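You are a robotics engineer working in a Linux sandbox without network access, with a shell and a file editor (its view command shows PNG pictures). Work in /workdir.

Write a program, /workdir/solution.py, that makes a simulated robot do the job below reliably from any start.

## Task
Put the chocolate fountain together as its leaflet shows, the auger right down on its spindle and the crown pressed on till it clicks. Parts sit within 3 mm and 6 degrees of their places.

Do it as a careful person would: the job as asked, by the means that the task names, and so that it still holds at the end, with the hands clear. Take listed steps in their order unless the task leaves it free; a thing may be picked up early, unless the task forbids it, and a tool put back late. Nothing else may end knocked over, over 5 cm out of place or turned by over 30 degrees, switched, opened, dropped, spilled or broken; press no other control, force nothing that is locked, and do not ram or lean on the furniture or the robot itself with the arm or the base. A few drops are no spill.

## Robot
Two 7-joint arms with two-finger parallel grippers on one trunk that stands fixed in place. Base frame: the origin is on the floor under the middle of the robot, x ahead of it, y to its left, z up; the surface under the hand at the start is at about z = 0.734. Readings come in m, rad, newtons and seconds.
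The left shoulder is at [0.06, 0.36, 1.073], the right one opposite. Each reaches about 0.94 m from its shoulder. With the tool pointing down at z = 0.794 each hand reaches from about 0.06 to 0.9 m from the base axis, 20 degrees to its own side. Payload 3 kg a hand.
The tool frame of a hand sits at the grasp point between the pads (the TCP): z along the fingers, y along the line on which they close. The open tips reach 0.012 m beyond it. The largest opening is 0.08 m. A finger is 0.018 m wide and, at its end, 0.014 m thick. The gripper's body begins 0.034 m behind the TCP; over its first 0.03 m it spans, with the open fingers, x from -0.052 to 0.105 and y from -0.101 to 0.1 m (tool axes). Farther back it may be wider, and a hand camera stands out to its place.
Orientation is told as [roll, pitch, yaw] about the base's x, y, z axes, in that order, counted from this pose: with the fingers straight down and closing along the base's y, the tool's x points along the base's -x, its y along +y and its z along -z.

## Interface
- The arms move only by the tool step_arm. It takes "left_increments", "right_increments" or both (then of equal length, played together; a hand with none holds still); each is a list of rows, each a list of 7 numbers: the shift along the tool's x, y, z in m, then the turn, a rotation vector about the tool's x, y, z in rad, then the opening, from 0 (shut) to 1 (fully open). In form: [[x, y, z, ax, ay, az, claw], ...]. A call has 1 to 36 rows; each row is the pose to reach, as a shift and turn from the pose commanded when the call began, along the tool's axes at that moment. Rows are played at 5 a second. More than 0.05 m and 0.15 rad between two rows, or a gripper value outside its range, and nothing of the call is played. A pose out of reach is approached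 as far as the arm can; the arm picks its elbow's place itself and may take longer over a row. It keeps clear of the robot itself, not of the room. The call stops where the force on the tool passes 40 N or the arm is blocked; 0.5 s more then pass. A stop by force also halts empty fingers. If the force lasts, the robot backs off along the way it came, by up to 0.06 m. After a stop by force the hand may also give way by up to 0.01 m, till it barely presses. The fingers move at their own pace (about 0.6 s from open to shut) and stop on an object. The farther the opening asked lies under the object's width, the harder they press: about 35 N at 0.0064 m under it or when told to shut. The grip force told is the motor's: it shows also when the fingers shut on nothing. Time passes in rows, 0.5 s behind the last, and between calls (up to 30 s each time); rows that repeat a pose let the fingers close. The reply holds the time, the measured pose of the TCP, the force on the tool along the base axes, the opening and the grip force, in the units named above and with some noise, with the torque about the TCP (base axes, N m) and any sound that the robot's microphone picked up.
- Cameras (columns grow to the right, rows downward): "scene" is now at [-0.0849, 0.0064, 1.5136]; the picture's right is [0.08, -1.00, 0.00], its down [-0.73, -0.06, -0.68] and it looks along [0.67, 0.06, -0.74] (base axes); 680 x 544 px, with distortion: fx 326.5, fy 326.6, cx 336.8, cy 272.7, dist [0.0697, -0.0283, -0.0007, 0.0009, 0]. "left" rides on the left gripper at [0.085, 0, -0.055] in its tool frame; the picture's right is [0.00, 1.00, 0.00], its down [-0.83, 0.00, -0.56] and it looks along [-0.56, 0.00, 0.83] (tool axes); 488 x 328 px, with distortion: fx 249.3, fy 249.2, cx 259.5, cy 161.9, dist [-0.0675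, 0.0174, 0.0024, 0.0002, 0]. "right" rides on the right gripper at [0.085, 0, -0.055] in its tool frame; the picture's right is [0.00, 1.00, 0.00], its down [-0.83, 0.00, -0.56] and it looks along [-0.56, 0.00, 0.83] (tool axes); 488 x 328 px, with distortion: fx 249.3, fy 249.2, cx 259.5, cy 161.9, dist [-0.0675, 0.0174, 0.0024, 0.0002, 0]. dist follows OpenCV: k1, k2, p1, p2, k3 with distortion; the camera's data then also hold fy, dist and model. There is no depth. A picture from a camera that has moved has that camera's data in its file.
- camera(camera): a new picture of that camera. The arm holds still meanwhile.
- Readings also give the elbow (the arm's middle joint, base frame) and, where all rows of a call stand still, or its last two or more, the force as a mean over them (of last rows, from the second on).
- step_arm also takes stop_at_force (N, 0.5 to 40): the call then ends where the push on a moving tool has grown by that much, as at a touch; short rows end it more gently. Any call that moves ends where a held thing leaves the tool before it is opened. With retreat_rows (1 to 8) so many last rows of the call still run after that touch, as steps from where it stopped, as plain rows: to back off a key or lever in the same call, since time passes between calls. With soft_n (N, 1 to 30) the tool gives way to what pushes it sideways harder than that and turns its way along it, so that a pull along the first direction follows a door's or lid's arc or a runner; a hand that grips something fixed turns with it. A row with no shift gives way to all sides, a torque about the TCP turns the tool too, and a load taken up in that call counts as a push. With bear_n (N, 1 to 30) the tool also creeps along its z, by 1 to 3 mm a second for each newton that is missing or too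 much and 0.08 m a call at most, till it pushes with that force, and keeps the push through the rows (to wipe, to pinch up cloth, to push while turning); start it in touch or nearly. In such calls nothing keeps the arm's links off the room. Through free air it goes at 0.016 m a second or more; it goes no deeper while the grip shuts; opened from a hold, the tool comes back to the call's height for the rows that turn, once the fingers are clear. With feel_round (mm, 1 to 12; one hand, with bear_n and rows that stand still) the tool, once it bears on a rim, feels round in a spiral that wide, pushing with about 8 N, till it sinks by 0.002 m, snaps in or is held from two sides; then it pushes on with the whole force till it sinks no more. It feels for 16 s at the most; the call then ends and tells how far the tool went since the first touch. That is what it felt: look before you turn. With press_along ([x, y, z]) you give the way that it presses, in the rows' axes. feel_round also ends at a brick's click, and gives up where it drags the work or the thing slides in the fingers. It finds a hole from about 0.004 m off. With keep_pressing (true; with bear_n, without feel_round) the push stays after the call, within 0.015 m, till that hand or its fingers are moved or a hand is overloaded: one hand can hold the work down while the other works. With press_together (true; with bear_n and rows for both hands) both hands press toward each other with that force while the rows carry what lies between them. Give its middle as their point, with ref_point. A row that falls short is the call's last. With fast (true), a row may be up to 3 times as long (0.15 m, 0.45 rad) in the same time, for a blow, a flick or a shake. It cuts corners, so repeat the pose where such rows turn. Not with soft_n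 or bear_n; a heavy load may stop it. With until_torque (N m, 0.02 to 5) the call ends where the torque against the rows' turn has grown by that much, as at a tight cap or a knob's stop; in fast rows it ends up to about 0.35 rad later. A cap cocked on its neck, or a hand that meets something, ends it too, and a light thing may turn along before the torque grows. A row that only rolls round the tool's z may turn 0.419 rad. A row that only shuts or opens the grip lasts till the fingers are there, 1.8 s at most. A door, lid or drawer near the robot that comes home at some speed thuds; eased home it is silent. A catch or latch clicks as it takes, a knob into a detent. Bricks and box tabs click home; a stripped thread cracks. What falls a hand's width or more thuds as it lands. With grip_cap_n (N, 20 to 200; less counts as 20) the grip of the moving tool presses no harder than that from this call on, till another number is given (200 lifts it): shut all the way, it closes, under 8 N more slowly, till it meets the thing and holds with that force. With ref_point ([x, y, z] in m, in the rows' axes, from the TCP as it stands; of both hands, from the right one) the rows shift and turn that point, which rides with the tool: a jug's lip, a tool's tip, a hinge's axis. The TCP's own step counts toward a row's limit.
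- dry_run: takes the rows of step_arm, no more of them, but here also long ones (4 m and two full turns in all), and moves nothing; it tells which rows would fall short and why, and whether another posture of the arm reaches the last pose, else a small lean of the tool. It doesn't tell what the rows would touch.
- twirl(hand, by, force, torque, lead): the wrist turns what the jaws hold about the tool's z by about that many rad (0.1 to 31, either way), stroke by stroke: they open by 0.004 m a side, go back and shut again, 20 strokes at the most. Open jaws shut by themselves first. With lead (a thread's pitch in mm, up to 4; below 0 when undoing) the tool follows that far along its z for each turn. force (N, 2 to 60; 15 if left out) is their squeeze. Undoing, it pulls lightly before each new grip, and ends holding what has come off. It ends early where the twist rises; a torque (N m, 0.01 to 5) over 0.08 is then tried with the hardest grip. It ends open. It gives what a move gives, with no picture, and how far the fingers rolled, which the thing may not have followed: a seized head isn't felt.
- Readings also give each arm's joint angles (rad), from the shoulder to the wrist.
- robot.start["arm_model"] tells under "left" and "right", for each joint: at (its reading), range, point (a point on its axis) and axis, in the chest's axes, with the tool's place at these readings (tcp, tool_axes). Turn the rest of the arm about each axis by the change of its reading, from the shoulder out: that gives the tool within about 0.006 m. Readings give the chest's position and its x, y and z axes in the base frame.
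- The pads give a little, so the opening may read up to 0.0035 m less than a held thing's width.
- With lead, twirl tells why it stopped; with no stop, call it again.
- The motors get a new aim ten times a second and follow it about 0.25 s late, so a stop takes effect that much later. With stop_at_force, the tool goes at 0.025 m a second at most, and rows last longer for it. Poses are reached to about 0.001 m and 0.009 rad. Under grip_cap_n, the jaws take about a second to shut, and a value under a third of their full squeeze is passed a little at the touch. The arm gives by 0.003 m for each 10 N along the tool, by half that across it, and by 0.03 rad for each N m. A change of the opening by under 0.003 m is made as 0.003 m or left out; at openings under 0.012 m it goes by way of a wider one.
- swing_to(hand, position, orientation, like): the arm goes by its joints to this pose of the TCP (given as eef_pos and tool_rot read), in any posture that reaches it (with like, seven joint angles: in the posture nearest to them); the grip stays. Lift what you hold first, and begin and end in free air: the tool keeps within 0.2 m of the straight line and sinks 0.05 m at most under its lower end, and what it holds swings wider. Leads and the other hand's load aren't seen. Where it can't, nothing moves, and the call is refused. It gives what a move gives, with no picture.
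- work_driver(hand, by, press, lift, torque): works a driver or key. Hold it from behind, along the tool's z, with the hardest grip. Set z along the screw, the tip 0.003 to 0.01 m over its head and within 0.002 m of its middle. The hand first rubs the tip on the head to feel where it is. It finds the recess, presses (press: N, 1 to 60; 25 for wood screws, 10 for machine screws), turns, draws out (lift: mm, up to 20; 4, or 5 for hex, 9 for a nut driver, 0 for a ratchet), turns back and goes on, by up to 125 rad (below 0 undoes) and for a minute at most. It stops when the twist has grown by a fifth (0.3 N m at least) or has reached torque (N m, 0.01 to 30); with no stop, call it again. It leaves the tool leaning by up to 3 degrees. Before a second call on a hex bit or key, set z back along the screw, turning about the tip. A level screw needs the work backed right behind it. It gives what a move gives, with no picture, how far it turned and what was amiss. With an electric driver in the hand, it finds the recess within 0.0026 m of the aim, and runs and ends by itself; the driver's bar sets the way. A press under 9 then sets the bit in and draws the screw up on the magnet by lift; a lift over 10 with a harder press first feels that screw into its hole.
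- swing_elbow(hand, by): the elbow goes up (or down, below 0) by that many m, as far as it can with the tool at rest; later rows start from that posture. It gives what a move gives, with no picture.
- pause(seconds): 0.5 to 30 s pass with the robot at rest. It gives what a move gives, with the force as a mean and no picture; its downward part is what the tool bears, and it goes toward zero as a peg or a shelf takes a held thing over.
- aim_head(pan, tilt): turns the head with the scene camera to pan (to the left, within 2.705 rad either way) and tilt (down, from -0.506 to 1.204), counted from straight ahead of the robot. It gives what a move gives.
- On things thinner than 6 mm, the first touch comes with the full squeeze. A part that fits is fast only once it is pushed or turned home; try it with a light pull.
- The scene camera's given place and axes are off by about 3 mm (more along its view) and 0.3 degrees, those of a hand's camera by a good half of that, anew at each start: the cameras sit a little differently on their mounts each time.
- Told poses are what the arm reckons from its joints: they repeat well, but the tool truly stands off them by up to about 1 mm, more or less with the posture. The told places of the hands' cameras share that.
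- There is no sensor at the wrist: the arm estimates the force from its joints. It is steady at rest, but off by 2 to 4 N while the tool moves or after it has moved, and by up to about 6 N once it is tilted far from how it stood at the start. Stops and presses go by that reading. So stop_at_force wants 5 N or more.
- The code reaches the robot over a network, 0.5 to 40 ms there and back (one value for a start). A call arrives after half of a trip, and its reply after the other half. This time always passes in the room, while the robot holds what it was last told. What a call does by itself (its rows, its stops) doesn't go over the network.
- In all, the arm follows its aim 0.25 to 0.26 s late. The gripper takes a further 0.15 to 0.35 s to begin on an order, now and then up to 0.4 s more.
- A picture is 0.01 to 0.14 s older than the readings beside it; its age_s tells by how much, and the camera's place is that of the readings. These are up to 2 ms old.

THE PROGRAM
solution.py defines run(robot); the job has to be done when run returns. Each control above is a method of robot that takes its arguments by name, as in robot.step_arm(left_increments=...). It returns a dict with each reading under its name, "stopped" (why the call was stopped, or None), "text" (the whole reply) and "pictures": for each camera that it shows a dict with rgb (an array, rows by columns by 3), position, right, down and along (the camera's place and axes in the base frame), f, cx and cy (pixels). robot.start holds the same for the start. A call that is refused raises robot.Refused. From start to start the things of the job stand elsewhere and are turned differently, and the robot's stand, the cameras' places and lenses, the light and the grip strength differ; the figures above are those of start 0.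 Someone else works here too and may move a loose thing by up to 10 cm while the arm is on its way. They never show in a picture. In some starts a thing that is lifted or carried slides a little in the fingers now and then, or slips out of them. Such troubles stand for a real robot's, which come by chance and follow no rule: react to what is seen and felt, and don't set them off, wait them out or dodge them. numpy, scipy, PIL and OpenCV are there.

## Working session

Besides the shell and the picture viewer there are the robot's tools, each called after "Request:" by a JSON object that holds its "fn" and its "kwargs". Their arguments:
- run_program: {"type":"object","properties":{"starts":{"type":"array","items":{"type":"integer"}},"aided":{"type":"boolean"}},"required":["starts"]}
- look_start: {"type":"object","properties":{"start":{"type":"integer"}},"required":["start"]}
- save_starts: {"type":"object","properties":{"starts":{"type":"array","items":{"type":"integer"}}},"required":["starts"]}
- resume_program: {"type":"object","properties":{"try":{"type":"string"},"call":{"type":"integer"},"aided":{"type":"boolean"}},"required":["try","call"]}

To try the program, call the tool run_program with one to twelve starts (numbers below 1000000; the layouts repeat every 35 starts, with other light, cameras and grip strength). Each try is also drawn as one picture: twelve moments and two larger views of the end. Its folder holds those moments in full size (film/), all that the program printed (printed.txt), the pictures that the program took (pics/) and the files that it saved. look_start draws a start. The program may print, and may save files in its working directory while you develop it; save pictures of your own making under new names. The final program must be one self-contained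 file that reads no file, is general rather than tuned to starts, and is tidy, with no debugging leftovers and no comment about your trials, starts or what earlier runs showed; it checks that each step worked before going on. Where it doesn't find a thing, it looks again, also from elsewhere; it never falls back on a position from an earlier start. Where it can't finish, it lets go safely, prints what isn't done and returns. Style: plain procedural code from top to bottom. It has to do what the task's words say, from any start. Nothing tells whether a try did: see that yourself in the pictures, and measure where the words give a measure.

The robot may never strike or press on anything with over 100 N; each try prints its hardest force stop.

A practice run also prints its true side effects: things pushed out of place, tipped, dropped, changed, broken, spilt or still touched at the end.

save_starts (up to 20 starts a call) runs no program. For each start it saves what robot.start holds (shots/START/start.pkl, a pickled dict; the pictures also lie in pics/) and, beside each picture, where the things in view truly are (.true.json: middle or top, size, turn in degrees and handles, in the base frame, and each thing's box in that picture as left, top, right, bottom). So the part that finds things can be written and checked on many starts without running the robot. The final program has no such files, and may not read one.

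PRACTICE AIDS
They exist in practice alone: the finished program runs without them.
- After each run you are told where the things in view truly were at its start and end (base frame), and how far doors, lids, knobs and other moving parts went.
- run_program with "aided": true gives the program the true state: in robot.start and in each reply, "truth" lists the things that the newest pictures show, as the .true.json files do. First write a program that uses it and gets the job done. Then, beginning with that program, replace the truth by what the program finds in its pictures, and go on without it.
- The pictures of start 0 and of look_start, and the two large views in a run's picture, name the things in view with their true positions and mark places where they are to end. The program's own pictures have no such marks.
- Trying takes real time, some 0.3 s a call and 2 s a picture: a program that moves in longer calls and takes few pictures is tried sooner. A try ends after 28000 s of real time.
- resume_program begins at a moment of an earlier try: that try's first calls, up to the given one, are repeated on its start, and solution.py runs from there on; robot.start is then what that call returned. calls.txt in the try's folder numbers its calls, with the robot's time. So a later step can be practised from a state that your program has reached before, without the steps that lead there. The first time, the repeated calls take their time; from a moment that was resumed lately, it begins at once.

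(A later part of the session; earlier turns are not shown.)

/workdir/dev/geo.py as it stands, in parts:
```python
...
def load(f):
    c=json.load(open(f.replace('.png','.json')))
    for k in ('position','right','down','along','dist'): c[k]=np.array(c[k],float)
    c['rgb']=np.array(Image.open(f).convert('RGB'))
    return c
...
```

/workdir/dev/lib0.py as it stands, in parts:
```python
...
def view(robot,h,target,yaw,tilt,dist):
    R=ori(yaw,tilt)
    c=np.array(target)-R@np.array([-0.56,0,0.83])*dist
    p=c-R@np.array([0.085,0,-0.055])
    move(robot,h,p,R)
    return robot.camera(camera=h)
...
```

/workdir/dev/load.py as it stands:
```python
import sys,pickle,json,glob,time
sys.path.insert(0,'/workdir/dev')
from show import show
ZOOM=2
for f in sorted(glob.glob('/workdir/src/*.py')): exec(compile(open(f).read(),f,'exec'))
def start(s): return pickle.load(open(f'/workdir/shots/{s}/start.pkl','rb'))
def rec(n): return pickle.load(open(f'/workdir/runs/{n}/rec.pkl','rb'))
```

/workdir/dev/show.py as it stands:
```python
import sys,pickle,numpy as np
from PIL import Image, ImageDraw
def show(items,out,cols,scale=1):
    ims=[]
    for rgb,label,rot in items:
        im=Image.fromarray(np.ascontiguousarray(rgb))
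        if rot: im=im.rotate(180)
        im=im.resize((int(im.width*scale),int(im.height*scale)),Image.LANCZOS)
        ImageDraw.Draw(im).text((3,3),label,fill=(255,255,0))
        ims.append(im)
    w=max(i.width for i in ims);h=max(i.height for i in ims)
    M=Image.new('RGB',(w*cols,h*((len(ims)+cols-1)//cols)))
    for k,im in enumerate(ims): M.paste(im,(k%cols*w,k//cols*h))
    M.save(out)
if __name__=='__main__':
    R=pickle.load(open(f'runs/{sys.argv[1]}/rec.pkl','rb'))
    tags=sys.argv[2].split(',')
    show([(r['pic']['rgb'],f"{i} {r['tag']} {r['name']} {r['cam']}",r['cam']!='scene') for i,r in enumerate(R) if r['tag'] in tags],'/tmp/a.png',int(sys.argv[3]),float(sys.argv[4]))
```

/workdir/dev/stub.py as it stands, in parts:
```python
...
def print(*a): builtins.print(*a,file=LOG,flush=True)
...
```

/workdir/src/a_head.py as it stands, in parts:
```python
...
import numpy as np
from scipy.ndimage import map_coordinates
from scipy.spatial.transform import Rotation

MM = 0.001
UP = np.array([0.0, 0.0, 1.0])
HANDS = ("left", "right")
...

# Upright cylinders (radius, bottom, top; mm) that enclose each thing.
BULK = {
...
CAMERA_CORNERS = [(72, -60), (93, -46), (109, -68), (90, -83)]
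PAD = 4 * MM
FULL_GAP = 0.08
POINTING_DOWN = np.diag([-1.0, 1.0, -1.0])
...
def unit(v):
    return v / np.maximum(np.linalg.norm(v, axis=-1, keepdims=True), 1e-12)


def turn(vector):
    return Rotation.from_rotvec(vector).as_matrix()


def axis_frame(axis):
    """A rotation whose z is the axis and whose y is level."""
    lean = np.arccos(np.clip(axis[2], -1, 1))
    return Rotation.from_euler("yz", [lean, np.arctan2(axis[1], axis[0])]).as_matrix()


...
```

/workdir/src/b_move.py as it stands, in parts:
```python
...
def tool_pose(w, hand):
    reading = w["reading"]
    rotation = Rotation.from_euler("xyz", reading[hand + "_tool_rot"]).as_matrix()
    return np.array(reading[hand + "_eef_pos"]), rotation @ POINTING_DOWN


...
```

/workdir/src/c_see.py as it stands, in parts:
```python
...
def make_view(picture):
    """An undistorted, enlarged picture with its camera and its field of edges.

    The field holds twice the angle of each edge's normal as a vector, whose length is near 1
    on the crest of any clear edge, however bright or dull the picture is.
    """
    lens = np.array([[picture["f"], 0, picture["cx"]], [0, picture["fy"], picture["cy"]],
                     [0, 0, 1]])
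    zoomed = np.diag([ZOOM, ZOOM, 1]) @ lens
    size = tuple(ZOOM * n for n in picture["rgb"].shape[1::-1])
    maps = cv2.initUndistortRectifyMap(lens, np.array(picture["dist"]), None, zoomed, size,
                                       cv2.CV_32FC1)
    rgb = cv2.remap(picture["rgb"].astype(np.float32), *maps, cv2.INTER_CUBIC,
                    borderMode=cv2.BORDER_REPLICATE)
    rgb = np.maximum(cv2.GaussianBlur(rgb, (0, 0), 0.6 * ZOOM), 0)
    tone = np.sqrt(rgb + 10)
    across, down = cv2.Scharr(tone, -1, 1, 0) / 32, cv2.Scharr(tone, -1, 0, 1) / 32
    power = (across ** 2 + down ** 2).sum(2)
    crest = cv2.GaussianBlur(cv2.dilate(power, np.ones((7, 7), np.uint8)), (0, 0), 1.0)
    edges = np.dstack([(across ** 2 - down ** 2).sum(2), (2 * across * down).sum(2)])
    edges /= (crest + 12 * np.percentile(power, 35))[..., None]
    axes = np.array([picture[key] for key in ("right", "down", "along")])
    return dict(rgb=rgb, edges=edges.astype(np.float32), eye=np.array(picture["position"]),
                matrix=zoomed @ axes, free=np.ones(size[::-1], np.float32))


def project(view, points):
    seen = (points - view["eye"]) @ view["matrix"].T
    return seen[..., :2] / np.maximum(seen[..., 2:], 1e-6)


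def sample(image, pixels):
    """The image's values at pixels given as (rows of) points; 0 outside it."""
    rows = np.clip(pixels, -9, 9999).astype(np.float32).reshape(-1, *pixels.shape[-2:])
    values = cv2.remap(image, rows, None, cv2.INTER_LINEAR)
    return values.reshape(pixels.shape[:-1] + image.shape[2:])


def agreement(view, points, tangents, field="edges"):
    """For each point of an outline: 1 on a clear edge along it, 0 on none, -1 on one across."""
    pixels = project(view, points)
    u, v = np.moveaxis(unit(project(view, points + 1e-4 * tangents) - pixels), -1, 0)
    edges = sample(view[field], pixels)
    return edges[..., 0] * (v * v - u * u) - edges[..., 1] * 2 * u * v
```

View /tmp/a.png

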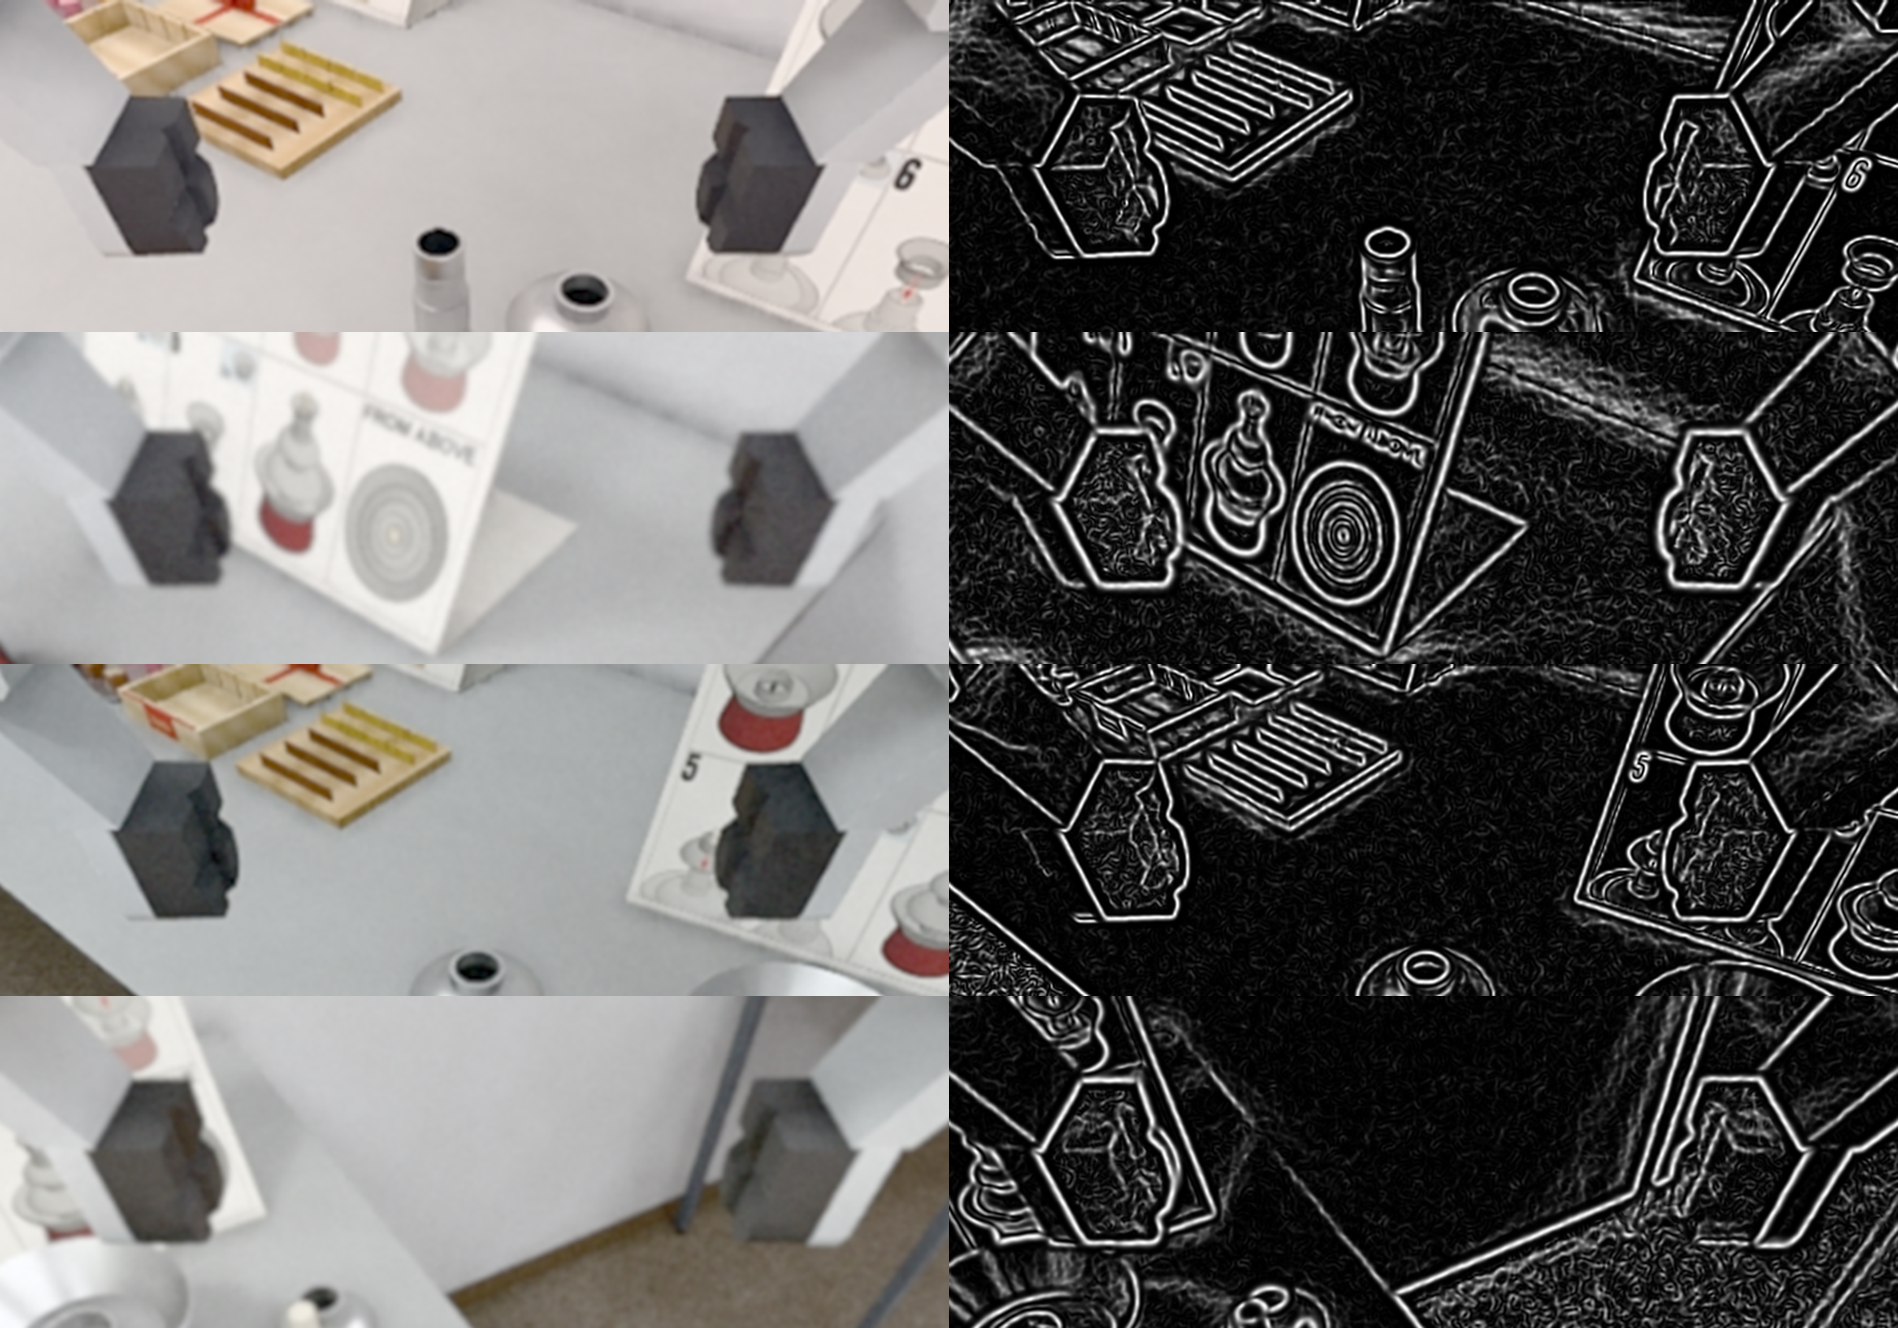

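```bash
cd /workdir && cat >> src/c_see.py <<'EOF'


def climb(score, spread, count=400, rounds=9):
    """The parameters within about `spread` of zero that score best, and their score."""
    chance = np.random.default_rng(0)
    spread = np.array(spread, float)
    tried = np.vstack([0 * spread, chance.uniform(-1, 1, (4 * count, len(spread))) * spread])
    for _ in range(rounds):
        scores = score(tried)
        best = tried[np.argsort(-scores)[:count // 16]]
        steps = chance.normal(size=(count, len(best))) @ (best - best.mean(0)) / len(best) ** 0.5
        starts = best[(chance.random(count) ** 2 * len(best)).astype(int)]
        tried = np.vstack([best, starts + steps * chance.random((count, 1))])
    return best[0], scores.max()
EOF
sed -i 's/tone = np.sqrt(rgb + 10)/tone = (rgb + 10) ** GAMMA/' src/c_see.py
cat > dev/p2.py <<'EOF'
import load
from load import *
def padmodel(gap,x0=-9,x1=9,yo=9,z0=-5,z1=13):
    segs=[((x1,2,z1),(x1,yo-1,z1)),((x1,yo,z1-2),(x1,yo,z0+2)),((x1-3,yo,z0),(x0+2,yo,z0)),((x0,yo-1,z0),(x0,2,z0))]
    P=[];T=[];K=[]
    for sg in (-1,1):
        for k,(a,b) in enumerate(segs):
            a,b=[(np.array(q)+[0,gap/2,0])*[1,sg,1]*MM for q in (a,b)]
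            P+=list(np.linspace(a,b,8));T+=[unit(b-a)]*8;K+=[k]*8
    return np.array(P),np.array(T),np.array(K)
for G in (0.5,1,2.2):
  load.GAMMA=G; out=[]
  for s in range(35):
    st=start(s)
    for h in HANDS:
        v=make_view(st['pictures'][h]); p,R=tool_pose(dict(reading=st),h)
        P,T,K=padmodel(st[h+'_finger_gap']/MM)
        d,sc=climb(lambda d: agreement(v,p+(P-d[:,None])@R.T,T@R.T).mean(1),[5*MM]*3)
        px=project(v,p+(P-d)@R.T); t=unit(project(v,p+(P-d+1e-4*T)@R.T)-px); n=t[:,::-1]*[1,-1]*np.sign(P[:,1:2])
        o=np.arange(-4,4.01,.1); prof=np.linalg.norm(sample(cv2.GaussianBlur(v['edges'],(0,0),.7),px+o[:,None,None]*n),axis=-1)
        res=[]
        for k in range(4):
            q=prof[:,K==k].mean(1); wgt=np.maximum(q-.5*q.max(),0); res.append((wgt@o)/wgt.sum())
        q=prof[:,K==1].mean(1)
        out.append([h=='right',*d/MM,sc,*res,q.sum()*.1/q.max()])
  out=np.array(out); np.set_printoptions(precision=2,suppress=True,linewidth=150)
  print(G)
  for r in (0,1): print(out[out[:,0]==r].mean(0),out[out[:,0]==r].std(0))
  print('slope vs blur',np.array([np.polyfit(out[:,-1],out[:,k],1)[0] for k in range(1,9)]),'min',out[:,4].min())
EOF
python3 dev/p2.py
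```

```text
0.5
[ 0.   -0.14  0.02  0.17  0.5   0.12  0.83 -0.69  0.82  4.36] [0.   1.57 1.06 1.83 0.06 1.05 0.61 0.46 0.73 0.76]
[ 1.   -0.38  0.5   0.76  0.52 -0.11  0.94 -0.9   0.83  4.36] [0.   1.48 1.08 1.88 0.06 1.15 0.51 0.36 0.33 0.49]
slope vs blur [ 0.72  0.09 -0.13  0.04 -0.11 -0.49  0.09  0.1 ] min 0.4050740481277607
1
[ 0.    0.05  0.08  0.09  0.47  0.17  1.27 -0.67  0.74  4.14] [0.   1.78 1.11 1.8  0.05 1.   1.08 0.58 0.86 1.1 ]
[ 1.   -0.39  0.5   0.86  0.49 -0.08  1.46 -0.78  0.92  4.12] [0.   1.49 1.1  1.85 0.05 1.05 0.94 0.44 0.64 0.86]
slope vs blur [ 0.24 -0.04  0.05  0.02 -0.1  -0.79 -0.21  0.27] min 0.3847977654288999
2.2
[ 0.    0.58  0.16  0.58  0.41  0.24  1.3  -0.28  0.53  3.67] [0.   2.01 1.38 2.15 0.03 0.72 1.58 0.46 1.22 1.24]
[ 1.   -0.27  0.5   1.33  0.42  0.04  2.31 -0.49  0.48  3.03] [0.   1.55 1.13 1.91 0.03 0.73 1.49 0.69 0.98 1.23]
slope vs blur [-0.05  0.11  0.21 -0.   -0.06 -0.96 -0.2   0.3 ] min 0.33607987310191945
```

```bash
cd /workdir && cat > dev/p2.py <<'EOF'
import load
from load import *
np.set_printoptions(precision=2,suppress=True,linewidth=150)
def padmodel(gap,q):
    x0,z1,ya,yb,yc=q
    C=np.array([(9,0.5,z1),(9,ya,z1),(9,yb,-5),(x0,yc,-5),(x0,0.5,-5)])+[0,gap/2,0]
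    P=[];T=[];K=[]
    for sg in (-1,1):
        for k in range(4):
            a,b=C[k:k+2]*[1,sg,1]*MM
            P+=list(np.linspace(a,b,11)[2:-2]);T+=[unit(b-a)]*7;K+=[k]*7
    return np.array(P),np.array(T),np.array(K)
for G in (0.5,1,1.5):
  load.GAMMA=G; V=[]
  for s in range(35):
    st=start(s)
    for h in HANDS:
        v=make_view(st['pictures'][h]); p,R=tool_pose(dict(reading=st),h)
        V.append(dict(edges=v['edges'],eye=(v['eye']-p)@R,matrix=v['matrix']@R,gap=st[h+'_finger_gap']/MM,h=h))
  q=np.array([-9.5,13,9.2,9,8.7])
  for it in range(6):
    D=[climb(lambda d: agreement(v,P-d[:,None],T).mean(1),[5*MM]*3) for v in V for P,T,K in [padmodel(v['gap'],q)]]
    m=np.mean([d for d,_ in D],0)*[1,0,1]*(it<4)
    def sc(dq):
        M=[padmodel(80,q+x) for x in dq]; P=np.array([a[0] for a in M]);T=np.array([a[1] for a in M])
        return np.mean([agreement(v,P-d+m,T).mean(1) for v,(d,_) in zip(V,D)],0)
    dq,s=climb(sc,[.7]*5,count=160); q=q+dq
  print(G,q,s)
  out=[]
  for v in V:
        P,T,K=padmodel(80,q); d,sc=climb(lambda d: agreement(v,P-d[:,None],T).mean(1),[5*MM]*3)
        px=project(v,P-d); t=unit(project(v,P-d+1e-4*T)-px); n=t[:,::-1]*[1,-1]*np.sign(P[:,1:2])
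        o=np.arange(-4,4.01,.1); prof=np.linalg.norm(sample(cv2.GaussianBlur(v['edges'],(0,0),.7),px+o[:,None,None]*n),axis=-1)
        res=[]
        for k in range(4):
            a=prof[:,K==k].mean(1); wgt=np.maximum(a-.5*a.max(),0); res.append((wgt@o)/wgt.sum())
        a=prof[:,K==1].mean(1)
        out.append([v['h']=='right',*d/MM,sc,*res,a.sum()*.1/a.max()])
  out=np.array(out)
  for r in (0,1): print(out[out[:,0]==r].mean(0),out[out[:,0]==r].std(0))
  print('slope vs blur',np.array([np.polyfit(out[:,-1],out[:,k],1)[0] for k in range(1,9)]),'min',out[:,4].min(),np.abs(out[:,1:4]).max(0))
EOF
time python3 dev/p2.py
```

```text
0.5 [-9.4  11.49  9.56  9.32  8.9 ] 0.6265634484233656
[ 0.   -0.06 -0.02 -0.42  0.63  1.31  0.15 -0.01  0.22  4.15] [0.   1.28 1.11 2.08 0.05 1.42 0.12 0.36 0.3  0.38]
[ 1.    0.02  0.51  0.34  0.64  1.52  0.12 -0.01  0.13  4.32] [0.   1.47 1.09 1.89 0.04 0.82 0.15 0.21 0.17 0.42]
slope vs blur [ 0.54  0.17 -0.69  0.05 -0.33 -0.16  0.21 -0.24] min 0.46362615012438674 [3.87 3.01 4.66]
1 [-9.59 11.44  9.73  9.44  9.03] 0.6183735320861105
[ 0.   -0.04 -0.02 -0.32  0.61  1.16  0.1   0.07  0.2   4.1 ] [0.   1.27 1.11 2.15 0.06 1.51 0.12 0.6  0.32 0.39]
[ 1.    0.05  0.53  0.37  0.63  1.24  0.04 -0.08  0.21  4.28] [0.   1.48 1.12 1.89 0.05 1.27 0.12 0.18 0.26 0.44]
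slope vs blur [ 0.51  0.18 -0.73  0.05 -0.63 -0.13  0.07 -0.11] min 0.4544763498016546 [3.86 2.99 4.52]
1.5 [-9.94 12.26  9.68  9.52  9.21] 0.597350657588669
[ 0.   -0.16 -0.03 -0.36  0.59  0.37  0.07 -0.16  0.07  4.01] [0.   1.26 1.11 2.04 0.05 1.02 0.09 0.25 0.31 0.38]
[ 1.   -0.09  0.51  0.42  0.61  0.23  0.1  -0.17  0.08  4.16] [0.   1.45 1.09 1.93 0.05 0.75 0.1  0.14 0.17 0.44]
slope vs blur [ 0.39  0.23 -0.41  0.04  0.11 -0.01  0.11 -0.11] min 0.47243611804244 [3.64 3.03 4.53]
real	1m2.664s
user	1m3.427s
sys	0m0.836s
```

```bash
cd /workdir && cat > dev/p3.py <<'EOF'
import load
exec(open('/workdir/dev/p2.py').read().split('for G in')[0])
load.GAMMA=1; items=[]
for s in range(8):
    st=start(s)
    for h in HANDS:
        v=make_view(st['pictures'][h]); p,R=tool_pose(dict(reading=st),h)
        v.update(eye=(v['eye']-p)@R,matrix=v['matrix']@R)
        P,T,K=padmodel(80,[-9.6,12.2,9.7,9.45,9.05]); d,sc=climb(lambda d: agreement(v,P-d[:,None],T).mean(1),[5*MM]*3)
        a=agreement(v,P-d,T); print(s,h,d/MM,round(sc,2),a.reshape(8,7).mean(1),v['eye']/MM)
        im=cv2.resize((np.clip(np.linalg.norm(v['edges'],axis=2),0,1)*255).astype(np.uint8)[...,None].repeat(3,2),None,fx=2,fy=2)
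        for q in project(v,P-d): cv2.circle(im,tuple(((q*2+.5)*16).astype(int)),20,(255,0,0),-1,cv2.LINE_AA,4)
        items.append((np.hstack([im[880:1200,480:720],im[880:1200,1360:1600]]),f'{s}{h}',1))
show(items,'/tmp/a.png',4,1)
EOF
python3 dev/p3.py
```

```text
0 left [ 1.8  -2.04 -3.22] 0.58 [-0.09  0.68  0.85  0.85 -0.01  0.76  0.84  0.76] [ 85.3    0.17 -54.2 ]
0 right [ 0.2   0.09 -1.87] 0.57 [ 0.02  0.81  0.83  0.84 -0.19  0.79  0.88  0.59] [ 85.6    0.07 -56.4 ]
1 left [-1.31  0.01  0.53] 0.67 [0.1  0.86 0.89 0.87 0.02 0.86 0.9  0.89] [ 85.2   -0.11 -54.5 ]
1 right [ 1.46 -1.35 -1.52] 0.61 [ 0.01  0.82  0.89  0.84 -0.11  0.82  0.83  0.77] [ 85.4    0.04 -56.4 ]
2 left [-0.39 -0.04  0.36] 0.62 [0.03 0.76 0.82 0.93 0.07 0.82 0.82 0.73] [ 85.5   -0.13 -54.4 ]
2 right [ 0.81 -0.27  2.03] 0.65 [ 0.03  0.81  0.85  0.9  -0.01  0.85  0.86  0.93] [ 85.2  -0.2 -56.5]
3 left [ 2.38  0.3  -2.92] 0.57 [0.07 0.73 0.86 0.55 0.01 0.78 0.78 0.79] [ 85.29   0.13 -54.47]
3 right [ 2.2   0.43 -1.57] 0.67 [0.   0.87 0.9  0.94 0.04 0.88 0.88 0.8 ] [ 85.31  -0.11 -56.43]
4 left [-1.88  2.88 -1.38] 0.53 [ 0.02  0.81  0.81  0.47 -0.01  0.8   0.82  0.5 ] [ 85.1   -0.21 -54.3 ]
4 right [ 0.38 -0.59  1.03] 0.63 [-0.05  0.83  0.83  0.9   0.02  0.84  0.91  0.77] [ 85.6  -0.1 -56.3]
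5 left [-0.61  1.02 -2.27] 0.7 [0.23 0.87 0.87 0.94 0.03 0.89 0.9  0.85] [ 85.49  -0.3  -54.17]
5 right [ 3.38  1.53 -1.22] 0.69 [ 0.24  0.85  0.87  0.9  -0.    0.82  0.91  0.94] [ 85.4  -0.1 -56.2]
6 left [ 0.1   0.14 -1.44] 0.63 [-0.06  0.82  0.85  0.9   0.02  0.84  0.87  0.83] [ 85.1   0.1 -54.4]
6 right [-0.2   1.67 -0.81] 0.68 [0.   0.89 0.9  0.94 0.14 0.87 0.89 0.84] [ 85.7  -0.1 -56.4]
7 left [ 1.98  1.29 -3.5 ] 0.6 [0.11 0.78 0.81 0.95 0.   0.8  0.86 0.5 ] [ 85.3   0.  -54.5]
7 right [-2.82  1.41 -0.05] 0.56 [-0.07  0.81  0.8   0.78  0.33  0.72  0.83  0.28] [ 85.6   -0.27 -56.2 ]
```

View /tmp/a.png

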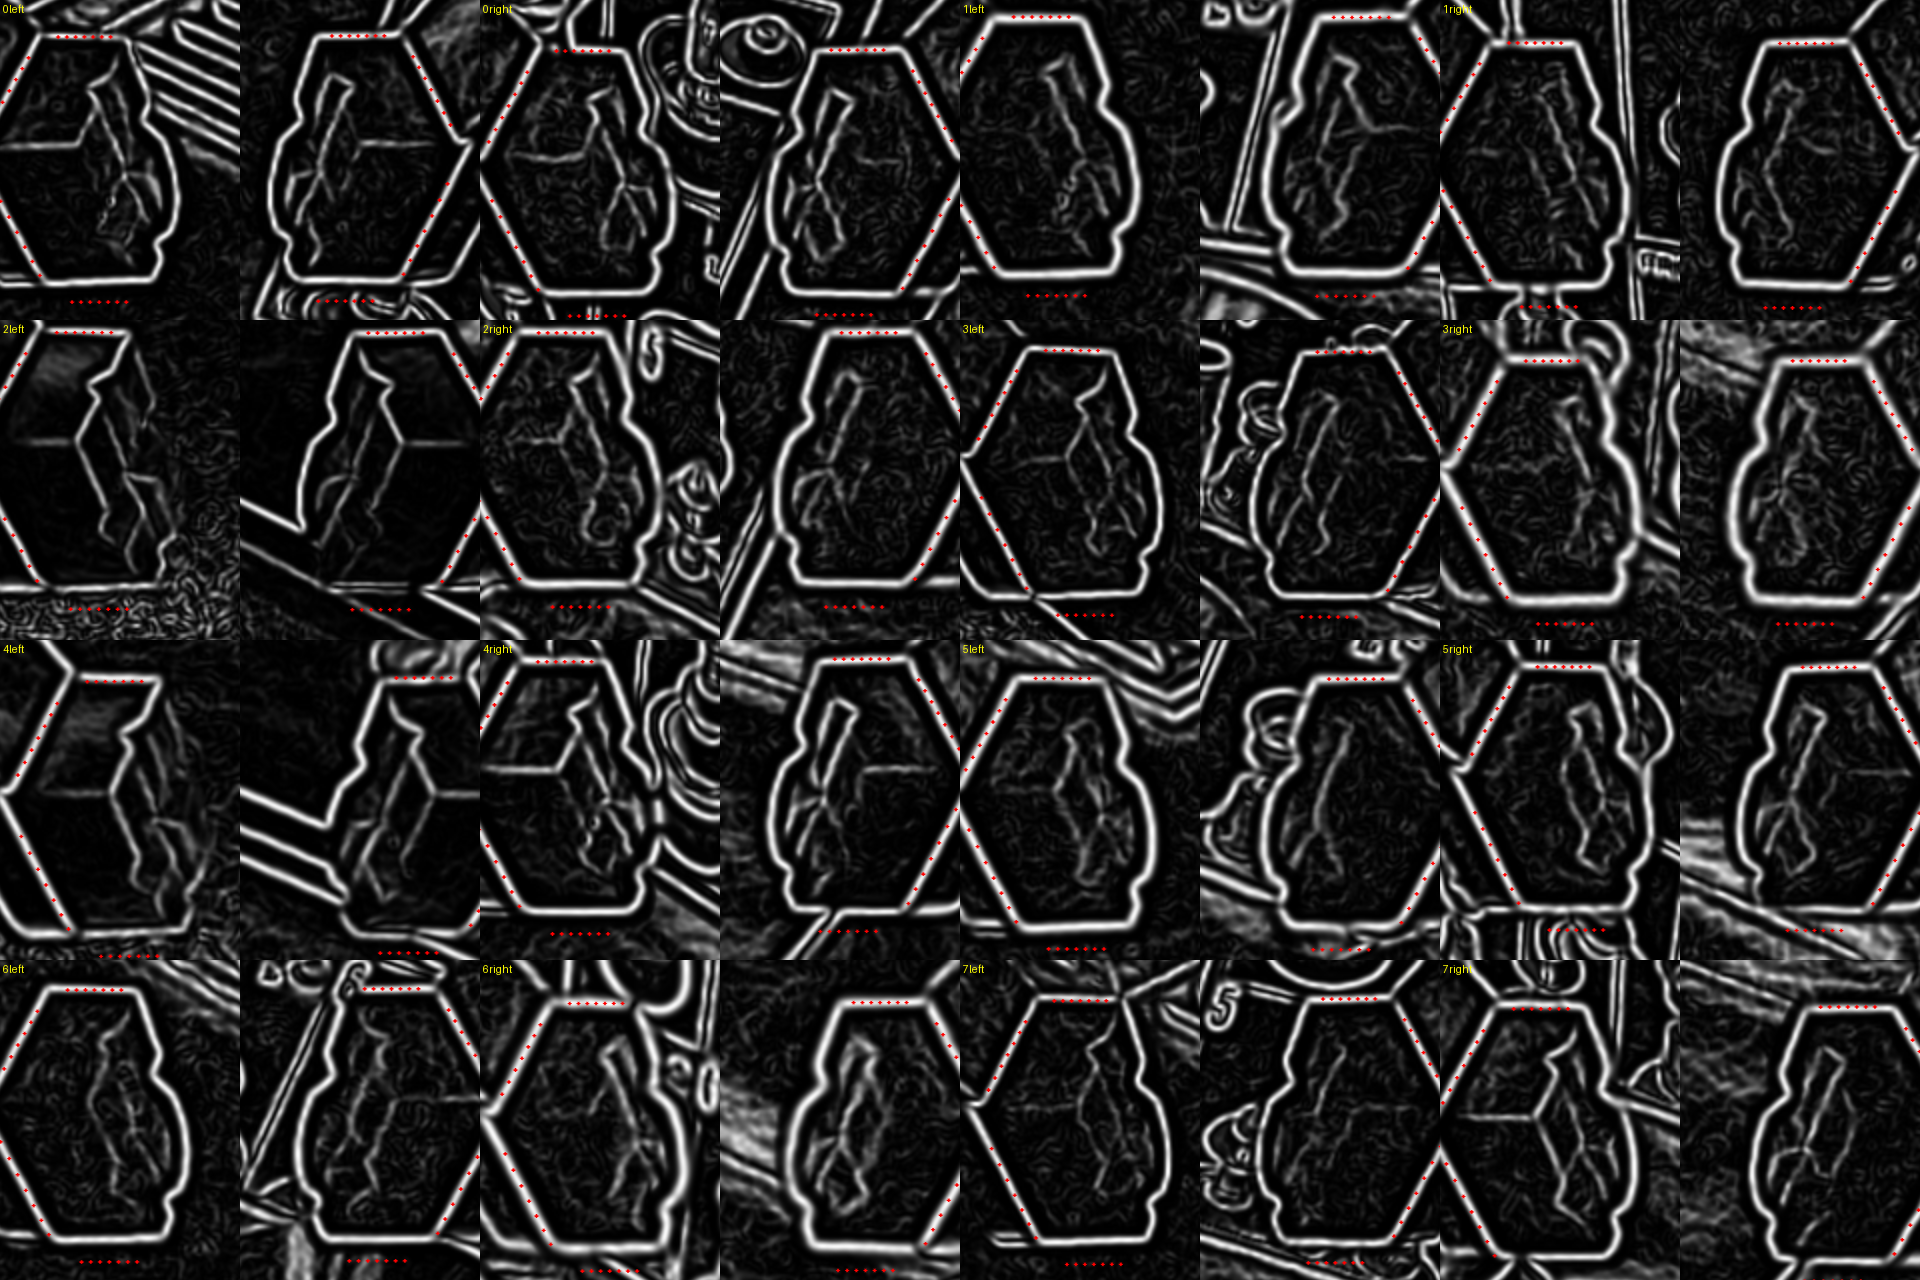

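```bash
cd /workdir && cat > dev/p2.py <<'EOF'
import load
from load import *
np.set_printoptions(precision=2,suppress=True,linewidth=150)
def padmodel(gap,q):
    x0,z1,ya,yb,yc,z0=q
    C=np.array([(9,0.5,z1),(9,ya,z1),(9,yb,z0),(x0,yc,-5),(x0,0.5,-5)])+[0,gap/2,0]
    P=[];T=[];K=[]
    for sg in (-1,1):
        for k in range(4):
            a,b=C[k:k+2]*[1,sg,1]*MM
            P+=list(np.linspace(a,b,11)[2:-2]);T+=[unit(b-a)]*7;K+=[k]*7
    return np.array(P),np.array(T),np.array(K)
def mv(v,P,d):
    d=np.atleast_2d(d); return (P-d[:,None,:3])@turn(d[:,3:]*unit(v['eye']))
SP=[6*MM]*3+[0.01]
for G in (0.5,1,1.5):
  load.GAMMA=G; V=[]
  for s in range(35):
    st=start(s)
    for h in HANDS:
        v=make_view(st['pictures'][h]); p,R=tool_pose(dict(reading=st),h)
        V.append(dict(edges=v['edges'],eye=(v['eye']-p)@R,matrix=v['matrix']@R,gap=st[h+'_finger_gap']/MM,h=h))
  q=np.array([-9.6,9.7,9.7,9.45,9.05,-5])
  for it in range(4):
    D=[climb(lambda d: agreement(v,mv(v,P,d),T).mean(1),SP) for v in V for P,T,K in [padmodel(v['gap'],q)]]
    m=np.mean([d for d,_ in D],0)*[1,0,1,0]*(it<3)
    def sc(dq):
        M=[padmodel(80,q+x) for x in dq]; P=np.array([a[0] for a in M]);T=np.array([a[1] for a in M])
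        return np.mean([agreement(v,mv(v,P,d-m),T).mean(1) for v,(d,_) in zip(V,D)],0)
    dq,s=climb(sc,[.7]*6,count=160); q=q+dq
  print(G,q,s)
  out=[]
  for v in V:
        P,T,K=padmodel(80,q); d,sc=climb(lambda d: agreement(v,mv(v,P,d),T).mean(1),SP); Q=mv(v,P,d)[0]
        px=project(v,Q); t=unit(project(v,Q+1e-4*T)-px); n=t[:,::-1]*[1,-1]*np.sign(P[:,1:2])
        o=np.arange(-4,4.01,.1); prof=np.linalg.norm(sample(cv2.GaussianBlur(v['edges'],(0,0),.7),px+o[:,None,None]*n),axis=-1)
        res=[]
        for k in range(4):
            a=prof[:,K==k].mean(1); wgt=np.maximum(a-.5*a.max(),0); res.append((wgt@o)/wgt.sum())
        a=prof[:,K==1].mean(1)
        out.append([v['h']=='right',*d/MM,sc,*res,a.sum()*.1/a.max()])
  out=np.array(out)
  for r in (0,1): print(out[out[:,0]==r].mean(0),out[out[:,0]==r].std(0))
  print('slope vs blur',np.array([np.polyfit(out[:,-1],out[:,k],1)[0] for k in range(1,10)]),'min',out[:,5].min(),np.abs(out[:,1:5]).max(0))
EOF
time python3 dev/p2.py
```

```text
0.5 [-9.32  9.38  9.46  9.46  8.98 -4.6 ] 0.8666724299288485
[ 0.   -0.06 -0.02 -0.41  0.27  0.87  0.17  0.08  0.05  0.08  4.04] [0.   1.29 1.11 1.96 1.98 0.05 0.44 0.21 0.16 0.37 0.39]
[ 1.    0.05  0.51  0.41  0.06  0.87 -0.13  0.15  0.08 -0.06  4.19] [0.   1.49 1.1  1.89 2.06 0.03 0.4  0.17 0.14 0.38 0.42]
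slope vs blur [ 0.74  0.14 -0.64 -0.02  0.03 -0.78  0.22  0.17 -0.71] min 0.6969900444036262 [3.94 3.04 4.43 6.83]
1 [-9.53  9.54  9.59  9.63  9.12 -4.53] 0.8580371082740023
[ 0.   -0.05 -0.03 -0.42 -0.06  0.86  0.05 -0.04  0.07  0.03  3.98] [0.   1.27 1.12 1.96 1.81 0.04 0.32 0.15 0.14 0.2  0.4 ]
[ 1.    0.05  0.52  0.41 -0.13  0.86 -0.19  0.06  0.04 -0.07  4.14] [0.   1.48 1.1  1.89 1.95 0.03 0.38 0.13 0.14 0.27 0.45]
slope vs blur [ 0.62  0.14 -0.57 -0.05  0.03 -0.63  0.16  0.14 -0.41] min 0.7391731649296099 [3.83 3.02 4.45 5.91]
1.5 [-9.67  9.66  9.73  9.67  9.17 -4.64] 0.839022917706339
[ 0.   -0.06 -0.02 -0.41  0.04  0.84  0.04 -0.03 -0.03  0.    3.83] [0.   1.27 1.12 1.95 1.82 0.04 0.24 0.16 0.14 0.19 0.38]
[ 1.    0.04  0.51  0.43 -0.04  0.85 -0.15  0.12 -0.05 -0.06  3.98] [0.   1.46 1.09 1.88 2.06 0.03 0.27 0.16 0.11 0.24 0.44]
slope vs blur [ 0.61  0.14 -0.56  0.12  0.04 -0.39  0.19  0.06 -0.36] min 0.7400265059170001 [3.83 3.02 4.39 5.92]
real	0m50.976s
user	0m51.932s
sys	0m0.696s
```

```bash
cd /workdir && python3 - <<'EOF'
s=open('src/c_see.py').read()
s=s.replace("""    rgb = np.maximum(cv2.GaussianBlur(rgb, (0, 0), 0.6 * ZOOM), 0)
    tone = (rgb + 10) ** GAMMA
    across, down = cv2.Scharr(tone, -1, 1, 0) / 32, cv2.Scharr(tone, -1, 0, 1) / 32
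""","""    rgb = cv2.GaussianBlur(rgb, (0, 0), 0.6 * ZOOM)
    across, down = cv2.Scharr(rgb, -1, 1, 0) / 32, cv2.Scharr(rgb, -1, 0, 1) / 32
""")
s+='''

def along_lines(corners, count):
    """Points and tangents on the middle stretches of a chain of straight edges."""
    points = np.linspace(corners[:-1], corners[1:], count + 4, axis=-2)[..., 2:-2, :]
    tangents = np.broadcast_to(unit(np.diff(corners, axis=0))[..., None, :], points.shape)
    return points.reshape(-1, 3), tangents.reshape(-1, 3)


def in_tool_frame(view):
    """A hand's view as seen from its tool, where whatever the hand holds stays put."""
    position, frame = view["tool"]
    return dict(view, eye=(view["eye"] - position) @ frame, matrix=view["matrix"] @ frame)


def mount_error(views):
    """How far a hand's camera sits from its told place, by where it sees the open pads."""
    edges = (np.array(PAD_EDGES) * MM + [0, FULL_GAP / 2, 0])
    points, tangents = np.hstack([along_lines(edges * [1, side, 1], 7) for side in (-1, 1)])
    views = [in_tool_frame(view) for view in views]

    def score(errors):
        seen = (points - errors[:, None, :3]) @ turn(errors[:, 3:] * unit(views[0]["eye"]))
        return np.mean([agreement(view, seen, tangents).mean(1) for view in views], 0)

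    error, match = climb(score, [7 * MM, 6 * MM, 7 * MM, 0.01], 800)
    return error[:3] * (match > 0.5)


def mask_fingers(view, gap):
    position, frame = view["tool"]
    for side in (-1, 1):
        for piece in FINGER_PIECES:
            corners = [(x, side * (gap / MM / 2 + y), z) for y, z in piece for x in (-11, 11)]
            pixels = project(view, position + np.array(corners) * MM @ frame.T)
            cv2.fillConvexPoly(view["free"], cv2.convexHull(pixels.astype(np.int32)), 0)


def hidden_by(name, pose, points, eye):
    """Which of the points a thing hides from the eye."""
    frame = axis_frame(pose[1])
    start, ray = (points - pose[0]) @ frame / MM, unit(eye - points) @ frame
    r, z = np.array(PROFILES[name], float)[:, :2].T
    wider, higher = np.diff(r), np.diff(z) + 1e-3
    at_start = r[:-1] + (start[:, 2:] - z[:-1]) * wider / higher
    growth = ray[:, 2:] * wider / higher
    a = (ray[:, :2] ** 2).sum(1)[:, None] - growth ** 2
    b = (ray[:, :2] * start[:, :2]).sum(1)[:, None] - at_start * growth
    c = (start[:, :2] ** 2).sum(1)[:, None] - at_start ** 2
    with np.errstate(invalid="ignore", divide="ignore"):
        far = (-b + np.multiply.outer([-1, 1], np.sqrt(b * b - a * c))) / a
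        share = (start[:, 2:] + far * ray[:, 2:] - z[:-1]) / higher
        return ((far > 1.0) & (share >= 0) & (share <= 1)).any((0, 2))


def outline(name, pose, eye, spacing=3.0):
    """Points and tangents of the rims and silhouettes that the eye sees, from the foot."""
    frame = axis_frame(pose[1])
    x, y, height = (eye - pose[0]) @ frame / MM
    profile = np.array(PROFILES[name], float)
    marks = [(r, z, a, 0, 0, weight) for r, z, weight in profile[profile[:, 2] > 0]
             for a in np.linspace(0, 2 * np.pi, int(25 * r ** 0.5 / spacing), endpoint=False)]
    for first, second in zip(profile[:-1, :2], profile[1:, :2]):
        wider, higher = second - first
        reach = first[0] * higher + (height - first[1]) * wider
        if abs(reach) < abs(higher) * np.hypot(x, y):
            angle = np.arccos(reach / higher / np.hypot(x, y))
            count = int(np.hypot(wider, higher) / spacing + 0.7)
            marks += [(*(first + (k + 0.5) / count * (second - first)),
                       np.arctan2(y, x) + side * angle, wider, higher, 1)
                      for k in range(count) for side in (-1, 1)]
    r, z, angle, wider, higher, weights = np.array(marks).T[..., None]
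    outward = np.hstack([np.cos(angle), np.sin(angle), 0 * angle]) @ frame.T
    points = (r * outward + z * pose[1]) * MM
    rays = unit(eye - pose[0] - points)
    tangents = unit(np.where(higher == 0, np.cross(outward, pose[1]),
                             wider * outward + higher * pose[1]))
    weights = weights[:, 0] * np.linalg.norm(np.cross(rays, tangents), axis=1)
    seen = ~hidden_by(name, pose, pose[0] + points, eye)
    return points[seen], tangents[seen], weights[seen]
'''
open('src/c_see.py','w').write(s)
s=open('src/a_head.py').read()
s=s.replace('''# Upright cylinders''','''# Each thing's profile (radius, height; mm), with how clearly the rim at that corner shows.
PROFILES = {
    "base": [(68, 0, 1), (58, 62, 0), (86, 93, 1), (84, 94, 1), (55, 66, 1), (26.5, 66, 1), (26.5, 78.5, 1),
             (23.3, 78.5, 1), (23.3, 66, 1), (4.5, 66, 1), (4.5, 75.5, 1), (0, 75.5, 0)],
    "stand": [(32, 0, 1), (32, 8, 1), (18, 8, 1), (18, 45, 1), (13, 45, 1), (13, 8, 0), (0, 8, 0)],
    "column": [(22, 0, 1), (22, 52, 1), (19, 55, 1), (19, 98, 1), (16, 100, 1), (16, 140, 1), (13.3, 140, 1),
               (13.3, 0, 1), (22, 0, 0)],
    "auger": [(0, 0, 0), (11.5, 0, 1), (11.5, 20, 1), (11, 20, 0), (11, 115, 0), (4, 115, 0), (4, 145, 0), (7, 145, 1), (7, 170, 1), (0, 170, 0)],
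    "large tier": [(61.5, 0, 1), (56, 8, 0), (48, 14, 0), (37, 19, 0), (23.5, 22.5, 1), (23.5, 38, 1), (19.6, 38, 1), (19.6, 20, 1), (60, 0, 0)],
    "small tier": [(45.5, 0, 1), (42, 6, 0), (36, 12, 0), (29, 16, 0), (20.5, 18.5, 1), (20.5, 34, 1), (16.6, 34, 1), (16.6, 16, 1), (44, 0, 0)],
    "crown": [(19, 0, 1), (19, 12, 1), (28, 20, 1), (28, 22, 1), (26, 22, 1), (13.5, 14, 1), (13.5, 12, 1), (16, 12, 0), (16, 0, 1), (19, 0, 0)],
}

# Upright cylinders''')
s=s.replace('''PAD = 4 * MM
''','''# A finger: corners (x, y, z) of its black pad's outline, and its pieces' corners (y, z),
# with y counted outward from the gripping face.
PAD_EDGES = [(9, 0.5, 9.54), (9, 9.6, 9.54), (9, 9.6, -4.53), (-9.53, 9.1, -5), (-9.53, 0.5, -5)]
FINGER_PIECES = [[(-1, 10), (15, 10), (15, -6), (-1, -6)],
                 [(8, -5), (16, -3), (29, -22), (29, -36), (14, -36)],
                 [(-6, -27), (29, -27), (29, -40), (-6, -40)]]
ZOOM = 2
PAD = 4 * MM
''').replace("from scipy.ndimage import map_coordinates\n","")
open('src/a_head.py','w').write(s)
EOF
cat >> dev/load.py <<'EOF'
np.set_printoptions(precision=2,suppress=True,linewidth=170)
import os
def view_of(r,mounts=None):
    v=make_view(r['pic'])
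    if r['cam']!='scene':
        v['tool']=tool_pose(r,r['cam'])
        if mounts is not None:
            v['eye']=v['eye']+v['tool'][1]@mounts[r['cam']]
            mask_fingers(v,r['reading'][r['cam']+'_finger_gap'])
    return v
def mounts_of(R): return {h:mount_error([view_of(r) for r in R if r['cam']==h and r['reading'][h+'_finger_gap']>0.0795][:3]) for h in HANDS}
def truth(r,n):
    t=r['T'][n]; return (np.array(t['centre'])-UP*t['size'][2]/2,UP)
def draw(v,things,z=1,edges=False,crop=None):
    im=np.clip(v['rgb'],0,255) if not edges else (np.clip(np.linalg.norm(v['edges'],axis=2),0,1)*255)[...,None].repeat(3,2)
    im=(im*np.where(v['free'][...,None]>0,1,[.8,.8,1])).astype(np.uint8)
    Q=[];A=[]
    for n,pose in things:
        P,T,W=outline(n,pose,v['eye']); Q+=list(project(v,pose[0]+P)); A+=list(agreement(v,pose[0]+P,T))
    Q=np.array(Q).reshape(-1,2); o=np.zeros(2); size=(int(im.shape[1]*z),int(im.shape[0]*z))
    if crop:
        z=crop/(np.ptp(Q,axis=0).max()*1.1+10); o=(Q.max(0)+Q.min(0))/2-crop/2/z; size=(crop,crop)
    im=cv2.warpAffine(im,np.array([[z,0,-o[0]*z],[0,z,-o[1]*z]]),size,flags=cv2.INTER_CUBIC)
    for q,a in zip(Q,A):
        if np.abs(q).max()<1e4: cv2.circle(im,tuple(((q-o)*z*16).astype(int)),14,(0,255,0) if a>.4 else (255,0,0),-1,cv2.LINE_AA,4)
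    return im
EOF
cat > dev/v1.py <<'EOF'
from load import *
R=rec(sys.argv[1]); M=mounts_of(R); print(M); items=[]
for i,r in enumerate(R):
    if r['tag'] in ('near','at') or (r['tag']=='high' and r['name']=='column'):
        n=r['name'] if r['tag']!='high' else 'base'
        v=view_of(r,M); pose=truth(r,n); P,T,W=outline(n,pose,v['eye']); W=W*sample(v['free'],project(v,pose[0]+P))
        if W.sum()<10: continue
        d,s=climb(lambda d: agreement(v,pose[0]+d[:,None]+P,T)@W/W.sum(),[3*MM]*3)
        print(i,r['tag'],n,d/MM,round(s,2))
        items.append((draw(v,[(n,(pose[0]+d,UP))],crop=480),f"{i} {r['tag']}",1))
items.append((draw(v,[],z=.49),'',1))
show(items,'/tmp/a.png',4,1)
EOF
time python3 dev/v1.py 009_start7
```

```text
{'left': array([ 0.,  0., -0.]), 'right': array([-0.,  0.,  0.])}
3 high base [-1.69  2.89  4.08] 0.41
4 near column [-0.49  0.31  0.31] 0.42
5 at column [-0.45 -0.09  0.25] 0.38
13 near auger [-3.19 -2.57 -6.43] 0.31
14 at auger [0.59 1.13 1.59] 0.27
19 near auger [ 0.01 -0.06 -2.25] 0.28
20 at auger [1.06 1.28 1.91] 0.27
28 near large tier [-0.4   0.46  0.42] 0.58
29 at large tier [-0.57  0.23  0.17] 0.52
37 near small tier [-0.64  0.96  0.67] 0.55
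38 at small tier [-0.25  0.62  0.39] 0.5
46 near crown [-0.1  -0.11 -0.08] 0.47
47 at crown [-0.52 -0.28  0.46] 0.33
real	0m6.295s
user	0m6.424s
sys	0m0.498s
```

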